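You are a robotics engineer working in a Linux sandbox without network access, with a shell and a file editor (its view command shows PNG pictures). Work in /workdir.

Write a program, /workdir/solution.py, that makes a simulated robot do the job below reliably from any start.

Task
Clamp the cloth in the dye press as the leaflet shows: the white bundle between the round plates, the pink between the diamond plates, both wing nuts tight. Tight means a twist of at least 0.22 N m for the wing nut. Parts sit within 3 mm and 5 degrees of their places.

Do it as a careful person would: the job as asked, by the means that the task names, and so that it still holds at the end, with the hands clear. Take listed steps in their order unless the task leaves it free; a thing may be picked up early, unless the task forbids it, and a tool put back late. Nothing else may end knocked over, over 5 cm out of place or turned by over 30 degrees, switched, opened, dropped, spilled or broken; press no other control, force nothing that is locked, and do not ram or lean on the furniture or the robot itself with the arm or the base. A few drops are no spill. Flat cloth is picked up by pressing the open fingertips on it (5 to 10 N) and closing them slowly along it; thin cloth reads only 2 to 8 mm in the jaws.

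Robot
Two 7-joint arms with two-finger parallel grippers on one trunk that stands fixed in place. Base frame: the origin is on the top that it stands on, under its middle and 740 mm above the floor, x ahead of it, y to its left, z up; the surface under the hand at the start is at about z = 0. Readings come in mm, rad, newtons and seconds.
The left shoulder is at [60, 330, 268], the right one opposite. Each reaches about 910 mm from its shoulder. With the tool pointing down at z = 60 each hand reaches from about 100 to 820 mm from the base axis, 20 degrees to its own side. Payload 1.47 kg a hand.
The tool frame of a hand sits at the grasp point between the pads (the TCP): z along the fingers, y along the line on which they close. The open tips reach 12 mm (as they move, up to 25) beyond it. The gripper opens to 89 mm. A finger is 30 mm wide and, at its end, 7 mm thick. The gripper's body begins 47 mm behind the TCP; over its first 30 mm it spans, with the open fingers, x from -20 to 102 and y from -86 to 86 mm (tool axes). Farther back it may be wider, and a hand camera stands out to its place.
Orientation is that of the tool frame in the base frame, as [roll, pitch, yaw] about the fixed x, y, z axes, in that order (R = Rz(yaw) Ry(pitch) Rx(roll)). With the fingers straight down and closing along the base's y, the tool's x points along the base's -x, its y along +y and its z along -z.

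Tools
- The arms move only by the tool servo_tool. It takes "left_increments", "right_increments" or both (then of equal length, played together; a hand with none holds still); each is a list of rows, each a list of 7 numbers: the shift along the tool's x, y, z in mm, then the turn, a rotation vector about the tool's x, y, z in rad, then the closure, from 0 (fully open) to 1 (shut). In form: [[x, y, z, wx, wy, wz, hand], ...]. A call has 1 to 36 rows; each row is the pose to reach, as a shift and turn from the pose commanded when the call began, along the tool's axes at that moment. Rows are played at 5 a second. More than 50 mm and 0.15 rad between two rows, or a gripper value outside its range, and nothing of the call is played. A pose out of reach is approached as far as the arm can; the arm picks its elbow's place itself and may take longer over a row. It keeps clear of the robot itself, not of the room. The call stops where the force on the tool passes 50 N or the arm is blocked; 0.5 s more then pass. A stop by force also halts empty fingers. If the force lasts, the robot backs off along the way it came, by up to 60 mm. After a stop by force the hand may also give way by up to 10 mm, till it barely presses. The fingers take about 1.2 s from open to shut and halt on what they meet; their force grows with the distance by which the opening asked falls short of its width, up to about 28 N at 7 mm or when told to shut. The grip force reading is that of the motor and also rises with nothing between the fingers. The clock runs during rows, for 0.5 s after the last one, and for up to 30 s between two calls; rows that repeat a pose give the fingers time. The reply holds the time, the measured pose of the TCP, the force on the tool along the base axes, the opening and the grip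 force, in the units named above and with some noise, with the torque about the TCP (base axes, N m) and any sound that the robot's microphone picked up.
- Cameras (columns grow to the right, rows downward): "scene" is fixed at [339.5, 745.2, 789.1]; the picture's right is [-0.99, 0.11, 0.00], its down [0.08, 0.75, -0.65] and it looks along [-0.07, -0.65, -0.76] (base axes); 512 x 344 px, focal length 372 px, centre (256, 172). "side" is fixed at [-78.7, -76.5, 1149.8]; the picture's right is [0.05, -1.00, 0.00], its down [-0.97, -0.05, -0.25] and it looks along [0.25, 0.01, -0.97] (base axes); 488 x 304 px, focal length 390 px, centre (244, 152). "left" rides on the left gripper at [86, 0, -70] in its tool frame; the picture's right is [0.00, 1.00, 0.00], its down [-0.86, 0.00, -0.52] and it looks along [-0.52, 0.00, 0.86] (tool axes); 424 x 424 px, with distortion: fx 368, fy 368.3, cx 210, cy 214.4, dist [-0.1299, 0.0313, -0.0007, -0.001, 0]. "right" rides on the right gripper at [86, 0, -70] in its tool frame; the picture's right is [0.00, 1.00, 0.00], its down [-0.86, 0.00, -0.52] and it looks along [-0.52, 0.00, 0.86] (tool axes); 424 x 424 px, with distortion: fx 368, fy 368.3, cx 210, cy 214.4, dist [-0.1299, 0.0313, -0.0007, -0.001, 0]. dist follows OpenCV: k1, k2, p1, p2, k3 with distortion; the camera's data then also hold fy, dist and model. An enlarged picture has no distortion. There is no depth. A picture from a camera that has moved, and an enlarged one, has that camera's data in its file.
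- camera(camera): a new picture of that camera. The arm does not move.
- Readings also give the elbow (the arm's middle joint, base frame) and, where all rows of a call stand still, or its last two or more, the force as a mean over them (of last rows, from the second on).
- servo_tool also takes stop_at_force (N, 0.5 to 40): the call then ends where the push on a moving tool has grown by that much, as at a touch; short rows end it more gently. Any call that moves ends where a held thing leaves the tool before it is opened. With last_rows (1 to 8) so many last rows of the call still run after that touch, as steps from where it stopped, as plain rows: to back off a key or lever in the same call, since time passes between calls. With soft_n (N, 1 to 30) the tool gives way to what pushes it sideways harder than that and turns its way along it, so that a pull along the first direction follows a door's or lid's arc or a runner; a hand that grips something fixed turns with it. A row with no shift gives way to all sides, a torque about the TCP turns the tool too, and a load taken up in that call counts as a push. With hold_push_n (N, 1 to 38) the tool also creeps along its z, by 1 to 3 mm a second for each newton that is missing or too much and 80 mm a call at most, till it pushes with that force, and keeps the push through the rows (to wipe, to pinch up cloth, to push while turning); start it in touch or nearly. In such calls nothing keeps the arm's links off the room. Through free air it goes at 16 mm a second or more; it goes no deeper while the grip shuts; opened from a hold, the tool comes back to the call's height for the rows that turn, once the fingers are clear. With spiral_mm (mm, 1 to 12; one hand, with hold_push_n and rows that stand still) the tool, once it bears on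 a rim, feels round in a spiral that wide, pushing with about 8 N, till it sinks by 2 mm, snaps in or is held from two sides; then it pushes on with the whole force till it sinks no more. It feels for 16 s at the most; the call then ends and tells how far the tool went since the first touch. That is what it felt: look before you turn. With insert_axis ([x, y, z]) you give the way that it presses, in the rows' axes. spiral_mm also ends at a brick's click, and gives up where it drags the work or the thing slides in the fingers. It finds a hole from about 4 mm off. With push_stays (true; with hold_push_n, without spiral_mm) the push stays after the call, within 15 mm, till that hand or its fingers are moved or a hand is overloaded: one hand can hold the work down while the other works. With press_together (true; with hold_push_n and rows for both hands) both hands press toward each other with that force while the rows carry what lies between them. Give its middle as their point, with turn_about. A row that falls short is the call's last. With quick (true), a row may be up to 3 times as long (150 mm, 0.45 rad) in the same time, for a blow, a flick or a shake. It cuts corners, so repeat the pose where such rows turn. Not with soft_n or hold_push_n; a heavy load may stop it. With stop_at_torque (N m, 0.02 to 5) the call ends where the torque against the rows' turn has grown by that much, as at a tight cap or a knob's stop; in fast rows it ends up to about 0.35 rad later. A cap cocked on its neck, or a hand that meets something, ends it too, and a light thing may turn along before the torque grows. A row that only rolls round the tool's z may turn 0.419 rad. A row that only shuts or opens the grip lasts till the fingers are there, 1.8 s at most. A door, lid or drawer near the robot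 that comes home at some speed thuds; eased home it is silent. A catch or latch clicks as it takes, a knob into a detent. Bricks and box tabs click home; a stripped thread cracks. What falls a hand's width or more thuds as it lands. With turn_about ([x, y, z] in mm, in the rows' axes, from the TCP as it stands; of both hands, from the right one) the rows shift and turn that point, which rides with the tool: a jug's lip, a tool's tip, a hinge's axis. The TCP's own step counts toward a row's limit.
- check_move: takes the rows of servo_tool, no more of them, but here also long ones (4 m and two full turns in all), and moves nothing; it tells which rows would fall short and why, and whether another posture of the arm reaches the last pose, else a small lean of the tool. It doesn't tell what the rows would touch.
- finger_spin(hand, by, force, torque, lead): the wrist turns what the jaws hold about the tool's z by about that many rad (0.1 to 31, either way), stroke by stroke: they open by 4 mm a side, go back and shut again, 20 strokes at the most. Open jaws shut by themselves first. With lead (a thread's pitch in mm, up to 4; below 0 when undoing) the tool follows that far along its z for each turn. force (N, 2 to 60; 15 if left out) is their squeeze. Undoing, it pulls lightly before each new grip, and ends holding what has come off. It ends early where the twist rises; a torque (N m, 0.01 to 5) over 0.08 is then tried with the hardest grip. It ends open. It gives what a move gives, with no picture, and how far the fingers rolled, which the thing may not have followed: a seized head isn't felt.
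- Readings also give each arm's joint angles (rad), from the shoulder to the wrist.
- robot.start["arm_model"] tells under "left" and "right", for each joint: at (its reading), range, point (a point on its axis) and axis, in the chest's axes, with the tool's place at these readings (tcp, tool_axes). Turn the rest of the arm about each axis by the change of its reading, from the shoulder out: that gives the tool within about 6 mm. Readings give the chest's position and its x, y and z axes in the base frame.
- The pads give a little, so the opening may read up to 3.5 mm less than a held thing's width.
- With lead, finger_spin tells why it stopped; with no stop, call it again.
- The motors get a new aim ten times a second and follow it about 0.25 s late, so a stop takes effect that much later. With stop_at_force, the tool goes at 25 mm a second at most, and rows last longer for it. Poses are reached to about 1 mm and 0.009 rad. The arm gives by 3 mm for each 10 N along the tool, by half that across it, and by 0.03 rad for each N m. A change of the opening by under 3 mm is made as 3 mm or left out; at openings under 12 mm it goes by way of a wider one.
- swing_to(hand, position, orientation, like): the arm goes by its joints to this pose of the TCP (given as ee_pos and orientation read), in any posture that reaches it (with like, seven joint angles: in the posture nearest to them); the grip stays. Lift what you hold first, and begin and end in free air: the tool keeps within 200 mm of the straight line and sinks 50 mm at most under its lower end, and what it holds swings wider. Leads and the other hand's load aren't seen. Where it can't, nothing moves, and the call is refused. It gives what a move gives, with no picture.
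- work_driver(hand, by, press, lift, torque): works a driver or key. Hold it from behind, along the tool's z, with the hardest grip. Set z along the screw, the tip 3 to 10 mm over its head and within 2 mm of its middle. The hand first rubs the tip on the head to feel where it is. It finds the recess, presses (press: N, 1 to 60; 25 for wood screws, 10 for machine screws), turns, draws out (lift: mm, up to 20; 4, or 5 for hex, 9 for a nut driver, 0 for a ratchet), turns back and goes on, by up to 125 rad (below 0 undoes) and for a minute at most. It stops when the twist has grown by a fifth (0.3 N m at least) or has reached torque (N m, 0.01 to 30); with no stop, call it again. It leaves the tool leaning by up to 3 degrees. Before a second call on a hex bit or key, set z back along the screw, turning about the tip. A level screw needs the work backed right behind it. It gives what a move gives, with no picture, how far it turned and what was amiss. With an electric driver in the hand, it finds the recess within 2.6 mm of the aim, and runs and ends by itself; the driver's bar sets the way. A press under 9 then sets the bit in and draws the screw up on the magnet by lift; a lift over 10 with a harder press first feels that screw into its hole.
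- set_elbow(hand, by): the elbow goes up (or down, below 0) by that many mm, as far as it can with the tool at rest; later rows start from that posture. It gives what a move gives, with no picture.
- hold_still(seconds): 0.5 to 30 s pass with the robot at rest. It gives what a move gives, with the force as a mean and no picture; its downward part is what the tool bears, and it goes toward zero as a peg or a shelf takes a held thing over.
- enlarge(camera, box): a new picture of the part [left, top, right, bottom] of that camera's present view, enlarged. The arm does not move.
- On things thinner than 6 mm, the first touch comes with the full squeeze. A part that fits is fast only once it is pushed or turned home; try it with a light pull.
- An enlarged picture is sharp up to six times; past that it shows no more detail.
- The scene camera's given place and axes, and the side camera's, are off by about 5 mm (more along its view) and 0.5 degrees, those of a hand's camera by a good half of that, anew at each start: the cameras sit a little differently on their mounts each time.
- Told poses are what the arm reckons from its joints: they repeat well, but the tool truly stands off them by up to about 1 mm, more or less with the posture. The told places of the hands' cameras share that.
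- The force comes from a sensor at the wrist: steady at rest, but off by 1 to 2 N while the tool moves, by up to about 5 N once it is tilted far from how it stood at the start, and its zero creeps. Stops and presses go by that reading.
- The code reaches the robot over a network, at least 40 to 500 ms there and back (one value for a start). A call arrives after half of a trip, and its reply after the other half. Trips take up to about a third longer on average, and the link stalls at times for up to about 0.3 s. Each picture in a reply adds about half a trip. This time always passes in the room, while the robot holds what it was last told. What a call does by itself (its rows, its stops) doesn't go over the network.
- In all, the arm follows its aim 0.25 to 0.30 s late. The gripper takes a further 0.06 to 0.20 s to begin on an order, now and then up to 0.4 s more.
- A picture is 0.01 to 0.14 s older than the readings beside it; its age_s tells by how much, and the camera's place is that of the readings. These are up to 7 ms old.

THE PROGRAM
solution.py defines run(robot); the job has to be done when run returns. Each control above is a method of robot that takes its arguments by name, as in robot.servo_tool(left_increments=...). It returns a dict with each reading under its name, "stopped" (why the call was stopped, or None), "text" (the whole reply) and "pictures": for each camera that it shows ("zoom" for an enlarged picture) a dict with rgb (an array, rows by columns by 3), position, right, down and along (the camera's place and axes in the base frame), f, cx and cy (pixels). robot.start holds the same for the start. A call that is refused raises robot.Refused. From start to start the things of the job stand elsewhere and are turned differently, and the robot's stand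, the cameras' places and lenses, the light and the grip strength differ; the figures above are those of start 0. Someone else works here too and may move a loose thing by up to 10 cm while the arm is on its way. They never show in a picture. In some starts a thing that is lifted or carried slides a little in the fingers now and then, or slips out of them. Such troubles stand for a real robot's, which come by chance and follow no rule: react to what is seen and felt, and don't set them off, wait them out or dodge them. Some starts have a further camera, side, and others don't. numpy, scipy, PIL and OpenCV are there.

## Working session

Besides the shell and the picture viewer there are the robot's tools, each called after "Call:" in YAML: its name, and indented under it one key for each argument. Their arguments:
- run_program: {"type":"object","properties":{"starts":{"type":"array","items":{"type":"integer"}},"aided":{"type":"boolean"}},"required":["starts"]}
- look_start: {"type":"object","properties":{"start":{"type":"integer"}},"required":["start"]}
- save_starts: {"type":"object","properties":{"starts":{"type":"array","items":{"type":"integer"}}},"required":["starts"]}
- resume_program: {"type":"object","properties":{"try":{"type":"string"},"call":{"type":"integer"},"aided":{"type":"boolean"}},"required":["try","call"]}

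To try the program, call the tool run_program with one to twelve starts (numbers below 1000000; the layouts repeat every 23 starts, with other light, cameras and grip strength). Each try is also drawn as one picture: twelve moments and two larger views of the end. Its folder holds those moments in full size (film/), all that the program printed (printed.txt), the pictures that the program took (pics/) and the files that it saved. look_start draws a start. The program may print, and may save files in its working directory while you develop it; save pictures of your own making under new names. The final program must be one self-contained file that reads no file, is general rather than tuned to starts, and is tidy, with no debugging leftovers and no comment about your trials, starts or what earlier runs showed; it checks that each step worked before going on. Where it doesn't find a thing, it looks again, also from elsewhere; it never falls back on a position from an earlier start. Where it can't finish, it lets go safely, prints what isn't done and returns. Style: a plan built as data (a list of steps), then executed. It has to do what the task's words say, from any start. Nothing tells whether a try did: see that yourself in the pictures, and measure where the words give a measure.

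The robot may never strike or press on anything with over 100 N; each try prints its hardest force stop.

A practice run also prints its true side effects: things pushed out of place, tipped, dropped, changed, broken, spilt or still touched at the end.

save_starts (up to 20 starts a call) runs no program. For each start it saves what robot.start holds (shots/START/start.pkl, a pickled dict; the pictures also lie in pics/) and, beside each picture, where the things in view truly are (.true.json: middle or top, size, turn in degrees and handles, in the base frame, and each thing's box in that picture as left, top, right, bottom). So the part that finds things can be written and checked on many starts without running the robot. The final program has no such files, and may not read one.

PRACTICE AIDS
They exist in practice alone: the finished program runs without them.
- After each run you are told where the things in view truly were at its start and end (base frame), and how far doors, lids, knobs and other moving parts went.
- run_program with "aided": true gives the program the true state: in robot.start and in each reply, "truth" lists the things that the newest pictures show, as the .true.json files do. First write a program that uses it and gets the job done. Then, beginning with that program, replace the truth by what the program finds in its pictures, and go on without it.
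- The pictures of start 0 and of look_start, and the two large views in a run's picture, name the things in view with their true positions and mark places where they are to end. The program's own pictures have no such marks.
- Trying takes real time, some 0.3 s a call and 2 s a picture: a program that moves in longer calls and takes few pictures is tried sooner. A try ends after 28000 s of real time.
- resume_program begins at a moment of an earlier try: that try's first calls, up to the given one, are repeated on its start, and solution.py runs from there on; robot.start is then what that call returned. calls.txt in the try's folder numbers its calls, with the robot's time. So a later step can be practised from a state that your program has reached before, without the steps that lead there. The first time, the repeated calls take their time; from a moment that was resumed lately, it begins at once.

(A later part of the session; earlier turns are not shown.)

Call:
run_program:
  starts: [122,123,124,125,126,127,128,129,130,131,132]

```text
start 122: the program ran to its end; ended at 1157 s after 822 calls; force stops 0; side effects: none; picture: runs/039_start122/film.png
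truly, at the start (base frame, mm): dye press base middle [222.0, 207.0, 59.0], turned 94.0 degrees; round plate middle [198.0, 415.0, 5.0], turned -102.0 degrees; white cloth bundle middle [352.0, 595.0, 9.0], turned -89.0 degrees; round plate middle [321.0, 420.0, 5.0], turned -90.0 degrees; diamond plate middle [127.0, -24.0, 5.0], turned -81.0 degrees; pink cloth bundle middle [185.0, -190.0, 9.0], turned 169.0 degrees; diamond plate middle [280.0, -3.0, 5.0], turned -79.0 degrees; clamp bar middle [410.0, -8.0, 6.0], turned 87.0 degrees; thick washer middle [446.0, 348.0, 4.0], turned -84.0 degrees; thick washer middle [405.0, 212.0, 4.0], turned 118.0 degrees; wing nut middle [300.0, 284.0, 8.0], turned 100.0 degrees; wing nut middle [312.0, 123.0, 10.0], turned 13.0 degrees; leaflet middle [588.0, 154.0, 133.0], turned -94.0 degrees; sealed dye tub middle [515.0, 580.0, 42.0], turned -101.0 degrees; sealed dye tub middle [515.0, -180.0, 42.0], turned -74.0 degrees; sealed dye tub middle [355.0, 750.0, 42.0], turned -110.0 degrees
truly, at the end (base frame, mm): dye press base middle [224.0, 165.0, 59.0], turned 96.0 degrees; round plate middle [224.0, 165.0, 42.0], turned 96.0 degrees; white cloth bundle middle [224.0, 165.0, 29.0], turned 96.0 degrees; round plate middle [224.0, 164.0, 16.0], turned 96.0 degrees; diamond plate middle [224.0, 164.0, 78.0], turned -84.0 degrees; pink cloth bundle middle [224.0, 165.0, 65.0], turned 96.0 degrees; diamond plate middle [225.0, 164.0, 51.0], turned -84.0 degrees; clamp bar middle [224.0, 166.0, 89.0], turned 96.0 degrees; thick washer middle [216.0, 233.0, 99.0], turned -116.0 degrees; thick washer middle [230.0, 97.0, 99.0], turned 88.0 degrees; wing nut middle [217.0, 232.0, 113.0], turned -113.0 degrees; wing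 nut middle [231.0, 97.0, 113.0], turned -62.0 degrees; sealed dye tub middle [355.0, 750.0, 42.0], turned -110.0 degrees; sealed dye tub middle [515.0, 580.0, 42.0], turned -101.0 degrees
tighten the first wing nut: tight at 0.62 N m
tighten the second wing nut: tight at 0.68 N m

start 123: the program ran to its end; ended at 1046 s after 761 calls; force stops 0; side effects: none; picture: runs/039_start123/film.png
truly, at the start (base frame, mm): dye press base middle [156.0, 68.0, 59.0], turned -72.0 degrees; round plate middle [165.0, 287.0, 5.0], turned -93.0 degrees; white cloth bundle middle [162.0, 436.0, 9.0], turned -38.0 degrees; round plate middle [296.0, 268.0, 5.0], turned -102.0 degrees; diamond plate middle [106.0, -154.0, 5.0], turned -82.0 degrees; pink cloth bundle middle [301.0, -352.0, 9.0], turned -91.0 degrees; diamond plate middle [232.0, -177.0, 5.0], turned -102.0 degrees; clamp bar middle [335.0, -140.0, 6.0], turned 80.0 degrees; thick washer middle [340.0, 73.0, 4.0], turned -33.0 degrees; thick washer middle [267.0, 69.0, 4.0], turned 24.0 degrees; wing nut middle [311.0, 131.0, 10.0], turned 9.0 degrees; wing nut middle [271.0, 29.0, 10.0], turned 4.0 degrees; leaflet middle [526.0, -31.0, 133.0], turned -95.0 degrees; sealed dye tub middle [465.0, 430.0, 42.0], turned -101.0 degrees; sealed dye tub middle [465.0, -330.0, 42.0], turned -74.0 degrees; sealed dye tub middle [305.0, 600.0, 42.0], turned -110.0 degrees
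truly, at the end (base frame, mm): dye press base middle [156.0, 68.0, 59.0], turned -72.0 degrees; round plate middle [157.0, 68.0, 43.0], turned -72.0 degrees; white cloth bundle middle [157.0, 67.0, 29.0], turned 108.0 degrees; round plate middle [157.0, 68.0, 15.0], turned -72.0 degrees; diamond plate middle [156.0, 67.0, 79.0], turned -72.0 degrees; pink cloth bundle middle [156.0, 68.0, 65.0], turned 108.0 degrees; diamond plate middle [156.0, 67.0, 52.0], turned -72.0 degrees; clamp bar middle [156.0, 68.0, 89.0], turned 108.0 degrees; thick washer middle [176.0, 3.0, 100.0], turned -3.0 degrees; thick washer middle [134.0, 132.0, 98.0], turned -7.0 degrees; wing nut middle [135.0, 132.0, 112.0], turned 125.0 degrees; wing nut middle [177.0, 3.0, 114.0], turned -39.0 degrees; sealed dye tub middle [305.0, 600.0, 42.0], turned -110.0 degrees; sealed dye tub middle [305.0, -500.0, 42.0], turned -83.0 degrees
tighten the first wing nut: tight at 0.32 N m
tighten the second wing nut: tight at 0.51 N m

start 124: the program ran to its end; ended at 1148 s after 825 calls; force stops 0; side effects: none; picture: runs/039_start124/film.png
truly, at the start (base frame, mm): dye press base middle [145.0, 10.0, 59.0], turned 114.0 degrees; round plate middle [173.0, 233.0, 5.0], turned -97.0 degrees; white cloth bundle middle [353.0, 421.0, 9.0], turned -74.0 degrees; round plate middle [408.0, 191.0, 5.0], turned -59.0 degrees; diamond plate middle [117.0, -191.0, 5.0], turned -98.0 degrees; pink cloth bundle middle [262.0, -448.0, 9.0], turned -89.0 degrees; diamond plate middle [232.0, -227.0, 5.0], turned -80.0 degrees; clamp bar middle [405.0, 3.0, 6.0], turned -75.0 degrees; thick washer middle [442.0, -193.0, 4.0], turned -97.0 degrees; thick washer middle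 [395.0, -134.0, 4.0], turned -97.0 degrees; wing nut middle [253.0, 83.0, 8.0], turned -95.0 degrees; wing nut middle [277.0, -58.0, 10.0], turned 28.0 degrees; leaflet middle [597.0, -95.0, 133.0], turned -87.0 degrees; sealed dye tub middle [515.0, -380.0, 42.0], turned -74.0 degrees; sealed dye tub middle [515.0, 380.0, 42.0], turned -101.0 degrees; sealed dye tub middle [355.0, -550.0, 42.0], turned -83.0 degrees
truly, at the end (base frame, mm): dye press base middle [153.0, -12.0, 59.0], turned 113.0 degrees; round plate middle [153.0, -12.0, 42.0], turned -67.0 degrees; white cloth bundle middle [153.0, -12.0, 29.0], turned 113.0 degrees; round plate middle [153.0, -12.0, 16.0], turned -67.0 degrees; diamond plate middle [152.0, -11.0, 78.0], turned 113.0 degrees; pink cloth bundle middle [152.0, -11.0, 65.0], turned 113.0 degrees; diamond plate middle [153.0, -12.0, 51.0], turned -67.0 degrees; clamp bar middle [152.0, -12.0, 89.0], turned -67.0 degrees; thick washer middle [125.0, 50.0, 99.0], turned -143.0 degrees; thick washer middle [178.0, -74.0, 99.0], turned -131.0 degrees; wing nut middle [126.0, 51.0, 113.0], turned -155.0 degrees; wing nut middle [179.0, -74.0, 113.0], turned -35.0 degrees; sealed dye tub middle [355.0, -550.0, 42.0], turned -83.0 degrees; sealed dye tub middle [355.0, 550.0, 42.0], turned -110.0 degrees
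clamp bar: the clamp bar slipped out of the fingers
tighten the first wing nut: tight at 0.59 N m
tighten the second wing nut: tight at 0.52 N m

start 125: the program ran to its end; ended at 3204 s after 2420 calls; force stops 0; side effects: none; picture: runs/039_start125/film.png
truly, at the start (base frame, mm): dye press base middle [178.0, -147.0, 59.0], turned -176.0 degrees; round plate middle [144.0, 14.0, 5.0], turned -67.0 degrees; white cloth bundle middle [208.0, 204.0, 9.0], turned 23.0 degrees; round plate middle [269.0, 7.0, 5.0], turned -72.0 degrees; diamond plate middle [171.0, -348.0, 5.0], turned -70.0 degrees; pink cloth bundle middle [183.0, -499.0, 9.0], turned -52.0 degrees; diamond plate middle [284.0, -401.0, 5.0], turned -95.0 degrees; clamp bar middle [407.0, -345.0, 6.0], turned 117.0 degrees; thick washer middle [311.0, -109.0, 4.0], turned 68.0 degrees; thick washer middle [391.0, 55.0, 4.0], turned 28.0 degrees; wing nut middle [397.0, -203.0, 10.0], turned 16.0 degrees; wing nut middle [315.0, -183.0, 8.0], turned 144.0 degrees; leaflet middle [589.0, -173.0, 133.0], turned -87.0 degrees; sealed dye tub middle [515.0, 180.0, 42.0], turned -101.0 degrees; sealed dye tub middle [515.0, -580.0, 42.0], turned -74.0 degrees; sealed dye tub middle [355.0, -750.0, 42.0], turned -83.0 degrees
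truly, at the end (base frame, mm): dye press base middle [213.0, -145.0, 59.0], turned -174.0 degrees; round plate middle [213.0, -144.0, 42.0], turned 6.0 degrees; white cloth bundle middle [213.0, -145.0, 29.0], turned 7.0 degrees; round plate middle [212.0, -144.0, 15.0], turned 6.0 degrees; diamond plate middle [213.0, -145.0, 78.0], turned 7.0 degrees; pink cloth bundle middle [212.0, -145.0, 65.0], turned 7.0 degrees; diamond plate middle [213.0, -145.0, 51.0], turned 6.0 degrees; clamp bar middle [214.0, -145.0, 89.0], turned -174.0 degrees; thick washer middle [275.0, 142.0, 11.0], turned 150.0 degrees; thick washer middle [145.0, -153.0, 99.0], turned 73.0 degrees; wing nut middle [397.0, -203.0, 10.0], turned 16.0 degrees; wing nut middle [382.0, 216.0, 10.0], turned -149.0 degrees; sealed dye tub middle [355.0, -750.0, 42.0], turned -83.0 degrees; sealed dye tub middle [515.0, -580.0, 42.0], turned -74.0 degrees
first round plate: the round plate slipped out of the fingers
white bundle: the white bundle slipped out of the fingers
second washer: the washer slipped out of the fingers
second washer: the washer could not be taken
second washer: the washer is out of reach
second washer: the washer could not be taken
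second washer: the washer could not be taken
second washer: the washer is out of reach
second washer: the washer is out of reach
second washer: the washer could not be taken
Not done: second washer; put on the first wing nut; put on the second wing nut; run the first wing nut down; run the second wing nut down; tighten the first wing nut; tighten the second wing nut; leave the press where it stood; move the hands clear

start 126: the program ran to its end; ended at 932 s after 686 calls; force stops 0; side effects: none; picture: runs/039_start126/film.png
truly, at the start (base frame, mm): dye press base middle [159.0, 69.0, 59.0], turned 7.0 degrees; round plate middle [173.0, 260.0, 5.0], turned -68.0 degrees; white cloth bundle middle [262.0, 434.0, 9.0], turned -177.0 degrees; round plate middle [288.0, 304.0, 5.0], turned -97.0 degrees; diamond plate middle [138.0, -120.0, 5.0], turned -128.0 degrees; pink cloth bundle middle [248.0, -334.0, 9.0], turned 162.0 degrees; diamond plate middle [300.0, -133.0, 5.0], turned -95.0 degrees; clamp bar middle [420.0, 165.0, 6.0], turned 96.0 degrees; thick washer middle [389.0, 336.0, 4.0], turned -54.0 degrees; thick washer middle [367.0, -99.0, 4.0], turned 74.0 degrees; wing nut middle [329.0, 110.0, 10.0], turned 22.0 degrees; wing nut middle [370.0, 7.0, 10.0], turned 22.0 degrees; sealed dye tub middle [515.0, -280.0, 42.0], turned -74.0 degrees; leaflet middle [583.0, 44.0, 133.0], turned -94.0 degrees; sealed dye tub middle [515.0, 480.0, 42.0], turned -101.0 degrees; sealed dye tub middle [355.0, -450.0, 42.0], turned -83.0 degrees
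truly, at the end (base frame, mm): dye press base middle [159.0, 70.0, 59.0], turned 7.0 degrees; round plate middle [159.0, 69.0, 42.0], turned 7.0 degrees; white cloth bundle middle [158.0, 69.0, 29.0], turned -172.0 degrees; round plate middle [158.0, 69.0, 16.0], turned -173.0 degrees; diamond plate middle [159.0, 69.0, 78.0], turned -173.0 degrees; pink cloth bundle middle [159.0, 69.0, 65.0], turned -173.0 degrees; diamond plate middle [160.0, 69.0, 51.0], turned 7.0 degrees; clamp bar middle [159.0, 71.0, 89.0], turned -173.0 degrees; thick washer middle [226.0, 79.0, 99.0], turned -124.0 degrees; thick washer middle [92.0, 61.0, 99.0], turned 44.0 degrees; wing nut middle [91.0, 61.0, 113.0], turned -49.0 degrees; wing nut middle [226.0, 78.0, 113.0], turned -134.0 degrees; sealed dye tub middle [355.0, 650.0, 42.0], turned -110.0 degrees; sealed dye tub middle [355.0, -450.0, 42.0], turned -83.0 degrees
tighten the first wing nut: tight at 0.50 N m
tighten the second wing nut: tight at 0.52 N m

start 127: the program ran to its end; ended at 1009 s after 722 calls; force stops 0; side effects: none; picture: runs/039_start127/film.png
truly, at the start (base frame, mm): dye press base middle [211.0, -13.0, 59.0], turned -75.0 degrees; round plate middle [214.0, 189.0, 5.0], turned -91.0 degrees; white cloth bundle middle [353.0, 354.0, 9.0], turned 104.0 degrees; round plate middle [334.0, 205.0, 5.0], turned -104.0 degrees; diamond plate middle [189.0, -221.0, 5.0], turned -119.0 degrees; pink cloth bundle middle [376.0, -397.0, 9.0], turned -125.0 degrees; diamond plate middle [331.0, -209.0, 5.0], turned -100.0 degrees; clamp bar middle [377.0, 18.0, 6.0], turned -92.0 degrees; thick washer middle [51.0, 137.0, 4.0], turned 173.0 degrees; thick washer middle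 [82.0, -35.0, 4.0], turned 44.0 degrees; wing nut middle [314.0, 18.0, 10.0], turned 19.0 degrees; wing nut middle [316.0, -50.0, 10.0], turned 20.0 degrees; leaflet middle [564.0, 89.0, 133.0], turned -104.0 degrees; sealed dye tub middle [515.0, 380.0, 42.0], turned -101.0 degrees; sealed dye tub middle [515.0, -380.0, 42.0], turned -74.0 degrees
truly, at the end (base frame, mm): dye press base middle [211.0, -14.0, 59.0], turned -77.0 degrees; round plate middle [211.0, -14.0, 42.0], turned -78.0 degrees; white cloth bundle middle [211.0, -15.0, 29.0], turned 102.0 degrees; round plate middle [211.0, -14.0, 16.0], turned -78.0 degrees; diamond plate middle [211.0, -14.0, 78.0], turned 103.0 degrees; pink cloth bundle middle [211.0, -14.0, 65.0], turned -78.0 degrees; diamond plate middle [210.0, -14.0, 51.0], turned -77.0 degrees; clamp bar middle [210.0, -14.0, 89.0], turned -77.0 degrees; thick washer middle [225.0, -80.0, 99.0], turned 79.0 degrees; thick washer middle [196.0, 51.0, 99.0], turned 39.0 degrees; wing nut middle [226.0, -81.0, 113.0], turned -46.0 degrees; wing nut middle [196.0, 52.0, 113.0], turned -158.0 degrees; sealed dye tub middle [355.0, 550.0, 42.0], turned -110.0 degrees; sealed dye tub middle [355.0, -550.0, 42.0], turned -83.0 degrees; wound wool ball middle [335.0, 970.0, 32.0], turned 60.0 degrees
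tighten the first wing nut: tight at 0.48 N m
tighten the second wing nut: tight at 0.58 N m

start 128: the program ran to its end; ended at 1559 s after 1173 calls; force stops 0; side effects: none; picture: runs/039_start128/film.png
truly, at the start (base frame, mm): dye press base middle [173.0, 36.0, 59.0], turned -80.0 degrees; round plate middle [158.0, 265.0, 5.0], turned -85.0 degrees; white cloth bundle middle [158.0, 513.0, 9.0], turned 30.0 degrees; round plate middle [265.0, 269.0, 5.0], turned -103.0 degrees; diamond plate middle [86.0, -173.0, 5.0], turned -115.0 degrees; pink cloth bundle middle [216.0, -323.0, 9.0], turned -105.0 degrees; diamond plate middle [226.0, -172.0, 5.0], turned -94.0 degrees; clamp bar middle [366.0, -55.0, 6.0], turned 82.0 degrees; thick washer middle [51.0, 130.0, 4.0], turned -70.0 degrees; thick washer middle [83.0, 81.0, 4.0], turned -8.0 degrees; wing nut middle [318.0, 101.0, 10.0], turned -30.0 degrees; wing nut middle [292.0, -19.0, 10.0], turned -22.0 degrees; leaflet middle [545.0, 2.0, 133.0], turned -89.0 degrees; sealed dye tub middle [465.0, 430.0, 42.0], turned -101.0 degrees; sealed dye tub middle [555.0, 600.0, 42.0], turned -92.0 degrees; sealed dye tub middle [465.0, -330.0, 42.0], turned -74.0 degrees
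truly, at the end (base frame, mm): dye press base middle [173.0, 36.0, 59.0], turned -81.0 degrees; round plate middle [173.0, 35.0, 42.0], turned -82.0 degrees; white cloth bundle middle [174.0, 36.0, 29.0], turned -81.0 degrees; round plate middle [174.0, 36.0, 15.0], turned -81.0 degrees; diamond plate middle [173.0, 35.0, 78.0], turned -81.0 degrees; pink cloth bundle middle [174.0, 35.0, 64.0], turned 99.0 degrees; diamond plate middle [174.0, 35.0, 51.0], turned -81.0 degrees; clamp bar middle [172.0, 36.0, 88.0], turned 99.0 degrees; thick washer middle [182.0, -31.0, 99.0], turned -162.0 degrees; thick washer middle [162.0, 103.0, 98.0], turned -77.0 degrees; wing nut middle [183.0, -31.0, 113.0], turned -104.0 degrees; wing nut middle [163.0, 103.0, 112.0], turned 88.0 degrees; sealed dye tub middle [305.0, 600.0, 42.0], turned -110.0 degrees; sealed dye tub middle [305.0, -500.0, 42.0], turned -83.0 degrees
second washer: the fingers met something above the washer
second washer: no place to look from
second washer: the fingers met something above the washer
second washer: no place to look from
tighten the first wing nut: tight at 0.69 N m
tighten the second wing nut: tight at 0.41 N m

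start 129: the program ran to its end; ended at 1117 s after 787 calls; force stops 0; side effects: none; picture: runs/039_start129/film.png
truly, at the start (base frame, mm): dye press base middle [223.0, 7.0, 59.0], turned -89.0 degrees; round plate middle [195.0, 230.0, 5.0], turned -107.0 degrees; white cloth bundle middle [296.0, 387.0, 9.0], turned -79.0 degrees; round plate middle [344.0, 223.0, 5.0], turned -72.0 degrees; diamond plate middle [111.0, -134.0, 5.0], turned -68.0 degrees; pink cloth bundle middle [194.0, -418.0, 9.0], turned 112.0 degrees; diamond plate middle [369.0, -207.0, 5.0], turned -87.0 degrees; clamp bar middle [396.0, 30.0, 6.0], turned -88.0 degrees; thick washer middle [51.0, 113.0, 4.0], turned 50.0 degrees; thick washer middle [117.0, -4.0, 4.0], turned -70.0 degrees; wing nut middle [302.0, -23.0, 10.0], turned -3.0 degrees; wing nut middle [332.0, -96.0, 10.0], turned -1.0 degrees; leaflet middle [603.0, -14.0, 133.0], turned -91.0 degrees; sealed dye tub middle [515.0, -380.0, 42.0], turned -74.0 degrees; sealed dye tub middle [515.0, 380.0, 42.0], turned -101.0 degrees
truly, at the end (base frame, mm): dye press base middle [222.0, 6.0, 59.0], turned -90.0 degrees; round plate middle [222.0, 6.0, 42.0], turned -90.0 degrees; white cloth bundle middle [223.0, 5.0, 29.0], turned 90.0 degrees; round plate middle [222.0, 6.0, 16.0], turned -90.0 degrees; diamond plate middle [222.0, 6.0, 78.0], turned 90.0 degrees; pink cloth bundle middle [222.0, 7.0, 65.0], turned -90.0 degrees; diamond plate middle [222.0, 6.0, 51.0], turned -91.0 degrees; clamp bar middle [222.0, 5.0, 89.0], turned -91.0 degrees; thick washer middle [221.0, -62.0, 99.0], turned -18.0 degrees; thick washer middle [222.0, 74.0, 99.0], turned -139.0 degrees; wing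 nut middle [222.0, 74.0, 113.0], turned 5.0 degrees; wing nut middle [222.0, -62.0, 113.0], turned 50.0 degrees; sealed dye tub middle [355.0, 550.0, 42.0], turned -110.0 degrees; sealed dye tub middle [355.0, -550.0, 42.0], turned -83.0 degrees; wound wool ball middle [335.0, 970.0, 32.0], turned 60.0 degrees
tighten the first wing nut: tight at 0.39 N m
tighten the second wing nut: tight at 0.49 N m

start 130: the program ran to its end; ended at 1248 s after 858 calls; force stops 0; side effects: none; picture: runs/039_start130/film.png
truly, at the start (base frame, mm): dye press base middle [187.0, 77.0, 59.0], turned 86.0 degrees; round plate middle [181.0, 309.0, 5.0], turned 68.0 degrees; white cloth bundle middle [194.0, 503.0, 9.0], turned -90.0 degrees; round plate middle [314.0, 283.0, 5.0], turned -100.0 degrees; diamond plate middle [150.0, -130.0, 5.0], turned -117.0 degrees; pink cloth bundle middle [199.0, -312.0, 9.0], turned -57.0 degrees; diamond plate middle [373.0, -118.0, 5.0], turned -115.0 degrees; clamp bar middle [370.0, 100.0, 6.0], turned -90.0 degrees; thick washer middle [474.0, 245.0, 4.0], turned 133.0 degrees; thick washer middle [436.0, 95.0, 4.0], turned -9.0 degrees; wing nut middle [300.0, 111.0, 8.0], turned -1.0 degrees; wing nut middle [294.0, 0.0, 10.0], turned -4.0 degrees; sealed dye tub middle [515.0, 480.0, 42.0], turned -101.0 degrees; leaflet middle [618.0, 74.0, 133.0], turned -90.0 degrees; sealed dye tub middle [355.0, 650.0, 42.0], turned -110.0 degrees; sealed dye tub middle [605.0, 650.0, 42.0], turned -92.0 degrees
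truly, at the end (base frame, mm): dye press base middle [188.0, 77.0, 59.0], turned 85.0 degrees; round plate middle [187.0, 77.0, 42.0], turned -95.0 degrees; white cloth bundle middle [188.0, 76.0, 29.0], turned 85.0 degrees; round plate middle [188.0, 77.0, 16.0], turned -94.0 degrees; diamond plate middle [187.0, 76.0, 78.0], turned 85.0 degrees; pink cloth bundle middle [188.0, 77.0, 65.0], turned 85.0 degrees; diamond plate middle [188.0, 76.0, 51.0], turned -95.0 degrees; clamp bar middle [188.0, 77.0, 89.0], turned -95.0 degrees; thick washer middle [193.0, 145.0, 99.0], turned 117.0 degrees; thick washer middle [181.0, 10.0, 99.0], turned -59.0 degrees; wing nut middle [193.0, 145.0, 113.0], turned -157.0 degrees; wing nut middle [182.0, 9.0, 113.0], turned -72.0 degrees; sealed dye tub middle [355.0, 650.0, 42.0], turned -110.0 degrees; sealed dye tub middle [355.0, -450.0, 42.0], turned -83.0 degrees
first washer: the washer does not sit in the fingers as it should
tighten the first wing nut: tight at 0.58 N m
tighten the second wing nut: tight at 0.53 N m

start 131: the program ran to its end; ended at 1075 s after 805 calls; force stops 0; side effects: none; picture: runs/039_start131/film.png
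truly, at the start (base frame, mm): dye press base middle [170.0, -14.0, 59.0], turned -61.0 degrees; round plate middle [224.0, 232.0, 5.0], turned -88.0 degrees; white cloth bundle middle [264.0, 400.0, 9.0], turned -41.0 degrees; round plate middle [295.0, 215.0, 5.0], turned -90.0 degrees; diamond plate middle [168.0, -213.0, 5.0], turned -82.0 degrees; pink cloth bundle middle [252.0, -348.0, 9.0], turned -90.0 degrees; diamond plate middle [315.0, -177.0, 5.0], turned -87.0 degrees; clamp bar middle [413.0, -114.0, 6.0], turned -108.0 degrees; thick washer middle [25.0, 197.0, 4.0], turned -81.0 degrees; thick washer middle [360.0, 107.0, 4.0], turned 154.0 degrees; wing nut middle [322.0, 40.0, 10.0], turned -19.0 degrees; wing nut middle [304.0, -38.0, 8.0], turned -163.0 degrees; sealed dye tub middle [515.0, 380.0, 42.0], turned -101.0 degrees; sealed dye tub middle [515.0, -380.0, 42.0], turned -74.0 degrees; leaflet middle [600.0, 58.0, 133.0], turned -94.0 degrees; sealed dye tub middle [355.0, 550.0, 42.0], turned -110.0 degrees
truly, at the end (base frame, mm): dye press base middle [170.0, -14.0, 59.0], turned -61.0 degrees; round plate middle [170.0, -14.0, 42.0], turned -62.0 degrees; white cloth bundle middle [170.0, -14.0, 29.0], turned -61.0 degrees; round plate middle [169.0, -14.0, 16.0], turned -61.0 degrees; diamond plate middle [169.0, -14.0, 78.0], turned -61.0 degrees; pink cloth bundle middle [169.0, -14.0, 65.0], turned -61.0 degrees; diamond plate middle [170.0, -14.0, 51.0], turned -61.0 degrees; clamp bar middle [169.0, -14.0, 89.0], turned -61.0 degrees; thick washer middle [137.0, 45.0, 99.0], turned -76.0 degrees; thick washer middle [202.0, -74.0, 99.0], turned -173.0 degrees; wing nut middle [203.0, -74.0, 113.0], turned -61.0 degrees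; wing nut middle [137.0, 45.0, 113.0], turned -173.0 degrees; sealed dye tub middle [355.0, 550.0, 42.0], turned -110.0 degrees; sealed dye tub middle [355.0, -550.0, 42.0], turned -83.0 degrees; wound wool ball middle [335.0, 970.0, 32.0], turned 60.0 degrees
tighten the first wing nut: tight at 0.73 N m
tighten the second wing nut: tight at 0.44 N m

start 132: the program ran to its end; ended at 1425 s after 911 calls; force stops 0; side effects: none; picture: runs/039_start132/film.png
truly, at the start (base frame, mm): dye press base middle [170.0, -7.0, 59.0], turned -89.0 degrees; round plate middle [211.0, 191.0, 5.0], turned -90.0 degrees; white cloth bundle middle [268.0, 429.0, 9.0], turned 59.0 degrees; round plate middle [326.0, 232.0, 5.0], turned -99.0 degrees; diamond plate middle [203.0, -206.0, 5.0], turned 81.0 degrees; pink cloth bundle middle [268.0, -421.0, 9.0], turned -103.0 degrees; diamond plate middle [322.0, -253.0, 5.0], turned -72.0 degrees; clamp bar middle [399.0, -31.0, 6.0], turned -81.0 degrees; thick washer middle [16.0, 223.0, 4.0], turned -145.0 degrees; thick washer middle [437.0, 163.0, 4.0], turned -100.0 degrees; wing nut middle [298.0, 102.0, 8.0], turned -82.0 degrees; wing nut middle [309.0, -9.0, 10.0], turned -22.0 degrees; sealed dye tub middle [515.0, 380.0, 42.0], turned -101.0 degrees; leaflet middle [579.0, -66.0, 133.0], turned -86.0 degrees; sealed dye tub middle [515.0, -380.0, 42.0], turned -74.0 degrees; sealed dye tub middle [355.0, 550.0, 42.0], turned -110.0 degrees
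truly, at the end (base frame, mm): dye press base middle [172.0, -6.0, 59.0], turned -91.0 degrees; round plate middle [172.0, -6.0, 42.0], turned -91.0 degrees; white cloth bundle middle [172.0, -5.0, 29.0], turned -91.0 degrees; round plate middle [173.0, -6.0, 16.0], turned -91.0 degrees; diamond plate middle [171.0, -7.0, 78.0], turned -91.0 degrees; pink cloth bundle middle [171.0, -7.0, 65.0], turned 88.0 degrees; diamond plate middle [172.0, -6.0, 51.0], turned 89.0 degrees; clamp bar middle [171.0, -7.0, 89.0], turned -91.0 degrees; thick washer middle [173.0, 61.0, 99.0], turned -175.0 degrees; thick washer middle [169.0, -74.0, 99.0], turned -105.0 degrees; wing nut middle [173.0, 62.0, 113.0], turned 39.0 degrees; wing nut middle [170.0, -74.0, 113.0], turned -77.0 degrees; sealed dye tub middle [355.0, -550.0, 42.0], turned -83.0 degrees; sealed dye tub middle [355.0, 550.0, 42.0], turned -110.0 degrees; wound wool ball middle [335.0, 970.0, 32.0], turned 60.0 degrees
put on the second wing nut: the wing nut slipped out of the fingers
put on the second wing nut: the wing nut slipped out of the fingers
tighten the first wing nut: tight at 0.67 N m
tighten the second wing nut: tight at 0.49 N m
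```

```bash
cd /workdir && md5sum solution.py tmp/final_v6.py && ls runs/039_start125 && ls runs/039_start125/pics | wc -l && cat runs/039_start125/printed.txt && wc -l src/*.py solution.py
```

```text
a76501e39fa1be37c8648ff853dff01c  solution.py
a76501e39fa1be37c8648ff853dff01c  tmp/final_v6.py
calls.txt
film
film.png
pics
printed.txt
solution.py
532
first round plate: the round plate slipped out of the fingers
white bundle: the white bundle slipped out of the fingers
second washer: the washer slipped out of the fingers
second washer: the washer could not be taken
second washer: the washer is out of reach
second washer: the washer could not be taken
second washer: the washer could not be taken
second washer: the washer is out of reach
second washer: the washer is out of reach
second washer: the washer could not be taken
Not done: second washer; put on the first wing nut; put on the second wing nut; run the first wing nut down; run the second wing nut down; tighten the first wing nut; tighten the second wing nut; leave the press where it stood; move the hands clear
   255 src/a_head.py
   543 src/b_vision.py
   233 src/c_arm.py
   271 src/d_bench.py
    41 src/dev.py
   969 src/e_job.py
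    11 src/t1.py
  2233 solution.py
  4556 total
```

```bash
cd /workdir && tail -n 150 runs/039_start125/calls.txt | cut -c1-160; ls runs/039_start125/pics | tail -n 60
```

```text
2271 3006.4 s servo_tool
2272 3007.8 s servo_tool
2273 3009.9 s servo_tool
2274 3011.7 s servo_tool
2275 3013.0 s servo_tool
2276 3014.8 s servo_tool
2277 3015.1 s check_move
2278 3016.5 s check_move
2279 3020.7 s servo_tool
2280 3020.8 s check_move
2281 3022.2 s check_move
2282 3023.0 s servo_tool
2283 3023.1 s check_move
2284 3023.3 s check_move
2285 3023.4 s check_move
2286 3028.2 s servo_tool
2287 3029.3 s hold_still
2288 3029.3 s camera
2289 3030.2 s check_move
2290 3034.4 s servo_tool
2291 3035.4 s hold_still
2292 3035.5 s camera
2293 3036.0 s check_move
2294 3039.6 s servo_tool
2295 3040.7 s hold_still
2296 3040.8 s camera
2297 3041.3 s check_move
2298 3044.9 s servo_tool
2299 3045.9 s hold_still
2300 3046.0 s camera
2301 3046.5 s check_move
2302 3049.5 s servo_tool
2303 3050.6 s hold_still
2304 3050.7 s camera
2305 3056.2 s check_move
2306 3060.4 s servo_tool
2307 3062.0 s servo_tool
2308 3063.8 s servo_tool
2309 3065.6 s servo_tool
2310 3066.7 s hold_still
2311 3067.8 s servo_tool
2312 3069.2 s servo_tool
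2313 3069.3 s check_move
2314 3071.9 s servo_tool
2315 3074.1 s servo_tool
2316 3076.1 s servo_tool
2317 3077.9 s servo_tool
2318 3078.9 s servo_tool
2319 3080.7 s servo_tool
2320 3081.0 s check_move
2321 3082.4 s check_move
2322 3086.5 s servo_tool
2323 3086.7 s check_move
2324 3088.0 s check_move
2325 3088.8 s servo_tool
2326 3088.9 s check_move
2327 3089.2 s check_move
2328 3089.3 s check_move
2329 3094.1 s servo_tool
2330 3095.1 s hold_still
2331 3095.2 s camera
2332 3097.7 s servo_tool
2333 3098.8 s hold_still
2334 3098.8 s enlarge
2335 3099.7 s servo_tool
2336 3101.5 s servo_tool
2337 3102.9 s servo_tool
2338 3104.0 s hold_still
2339 3105.2 s servo_tool
2340 3106.6 s servo_tool
2341 3106.7 s check_move
2342 3108.1 s servo_tool
2343 3109.5 s servo_tool
2344 3111.5 s servo_tool
2345 3113.3 s servo_tool
2346 3114.6 s servo_tool
2347 3116.4 s servo_tool
2348 3116.8 s check_move
2349 3118.0 s check_move
2350 3118.2 s check_move
2351 3118.4 s check_move
2352 3119.2 s servo_tool
2353 3120.2 s hold_still
2354 3120.3 s camera
2355 3122.1 s servo_tool
2356 3123.2 s hold_still
2357 3123.2 s enlarge
2358 3124.1 s servo_tool
2359 3125.9 s servo_tool
2360 3127.1 s servo_tool
2361 3128.2 s hold_still
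2362 3129.4 s servo_tool
2363 3131.5 s servo_tool
2364 3131.6 s check_move
2365 3133.4 s servo_tool
2366 3134.8 s servo_tool
2367 3136.8 s servo_tool
2368 3138.2 s servo_tool
2369 3139.5 s servo_tool
2370 3142.1 s servo_tool
2371 3142.4 s check_move
2372 3143.7 s check_move
2373 3143.9 s check_move
2374 3144.3 s check_move
2375 3145.2 s servo_tool
2376 3146.3 s hold_still
2377 3146.4 s camera
2378 3147.9 s servo_tool
2379 3148.9 s hold_still
2380 3149.0 s enlarge
2381 3149.9 s servo_tool
2382 3151.7 s servo_tool
2383 3152.9 s servo_tool
2384 3153.9 s hold_still
2385 3155.2 s servo_tool
2386 3156.6 s servo_tool
2387 3156.7 s check_move
2388 3158.4 s servo_tool
2389 3159.9 s servo_tool
2390 3161.9 s servo_tool
2391 3163.7 s servo_tool
2392 3165.1 s servo_tool
2393 3166.8 s servo_tool
2394 3167.2 s check_move
2395 3168.3 s check_move
2396 3169.6 s check_move
2397 3169.8 s check_move
2398 3169.9 s check_move
2399 3170.7 s servo_tool
2400 3171.8 s hold_still
2401 3171.8 s camera
2402 3172.8 s check_move
2403 3177.6 s servo_tool
2404 3178.7 s hold_still
2405 3178.7 s camera
2406 3179.2 s check_move
2407 3182.8 s servo_tool
2408 3183.9 s hold_still
2409 3184.0 s camera
2410 3184.5 s check_move
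2411 3188.1 s servo_tool
2412 3189.1 s hold_still
2413 3189.2 s camera
2414 3189.7 s check_move
2415 3193.3 s servo_tool
2416 3194.3 s hold_still
2417 3194.4 s camera
2418 3199.8 s servo_tool
2419 3199.9 s check_move
2420 3204.1 s servo_tool
681_zoom.json
681_zoom.png
696_zoom.json
696_zoom.png
700_right.json
700_right.png
704_right.json
704_right.png
708_right.json
708_right.png
713_right.json
713_right.png
718_right.json
718_right.png
722_right.json
722_right.png
726_right.json
726_right.png
730_right.json
730_right.png
738_right.json
738_right.png
741_zoom.json
741_zoom.png
766_right.json
766_right.png
769_zoom.json
769_zoom.png
798_right.json
798_right.png
801_zoom.json
801_zoom.png
827_right.json
827_right.png
830_zoom.json
830_zoom.png
856_right.json
856_right.png
859_zoom.json
859_zoom.png
886_right.json
886_right.png
889_zoom.json
889_zoom.png
909_right.json
909_right.png
913_zoom.json
913_zoom.png
933_right.json
933_right.png
936_zoom.json
936_zoom.png
962_right.json
962_right.png
966_zoom.json
966_zoom.png
992_right.json
992_right.png
995_zoom.json
995_zoom.png
```

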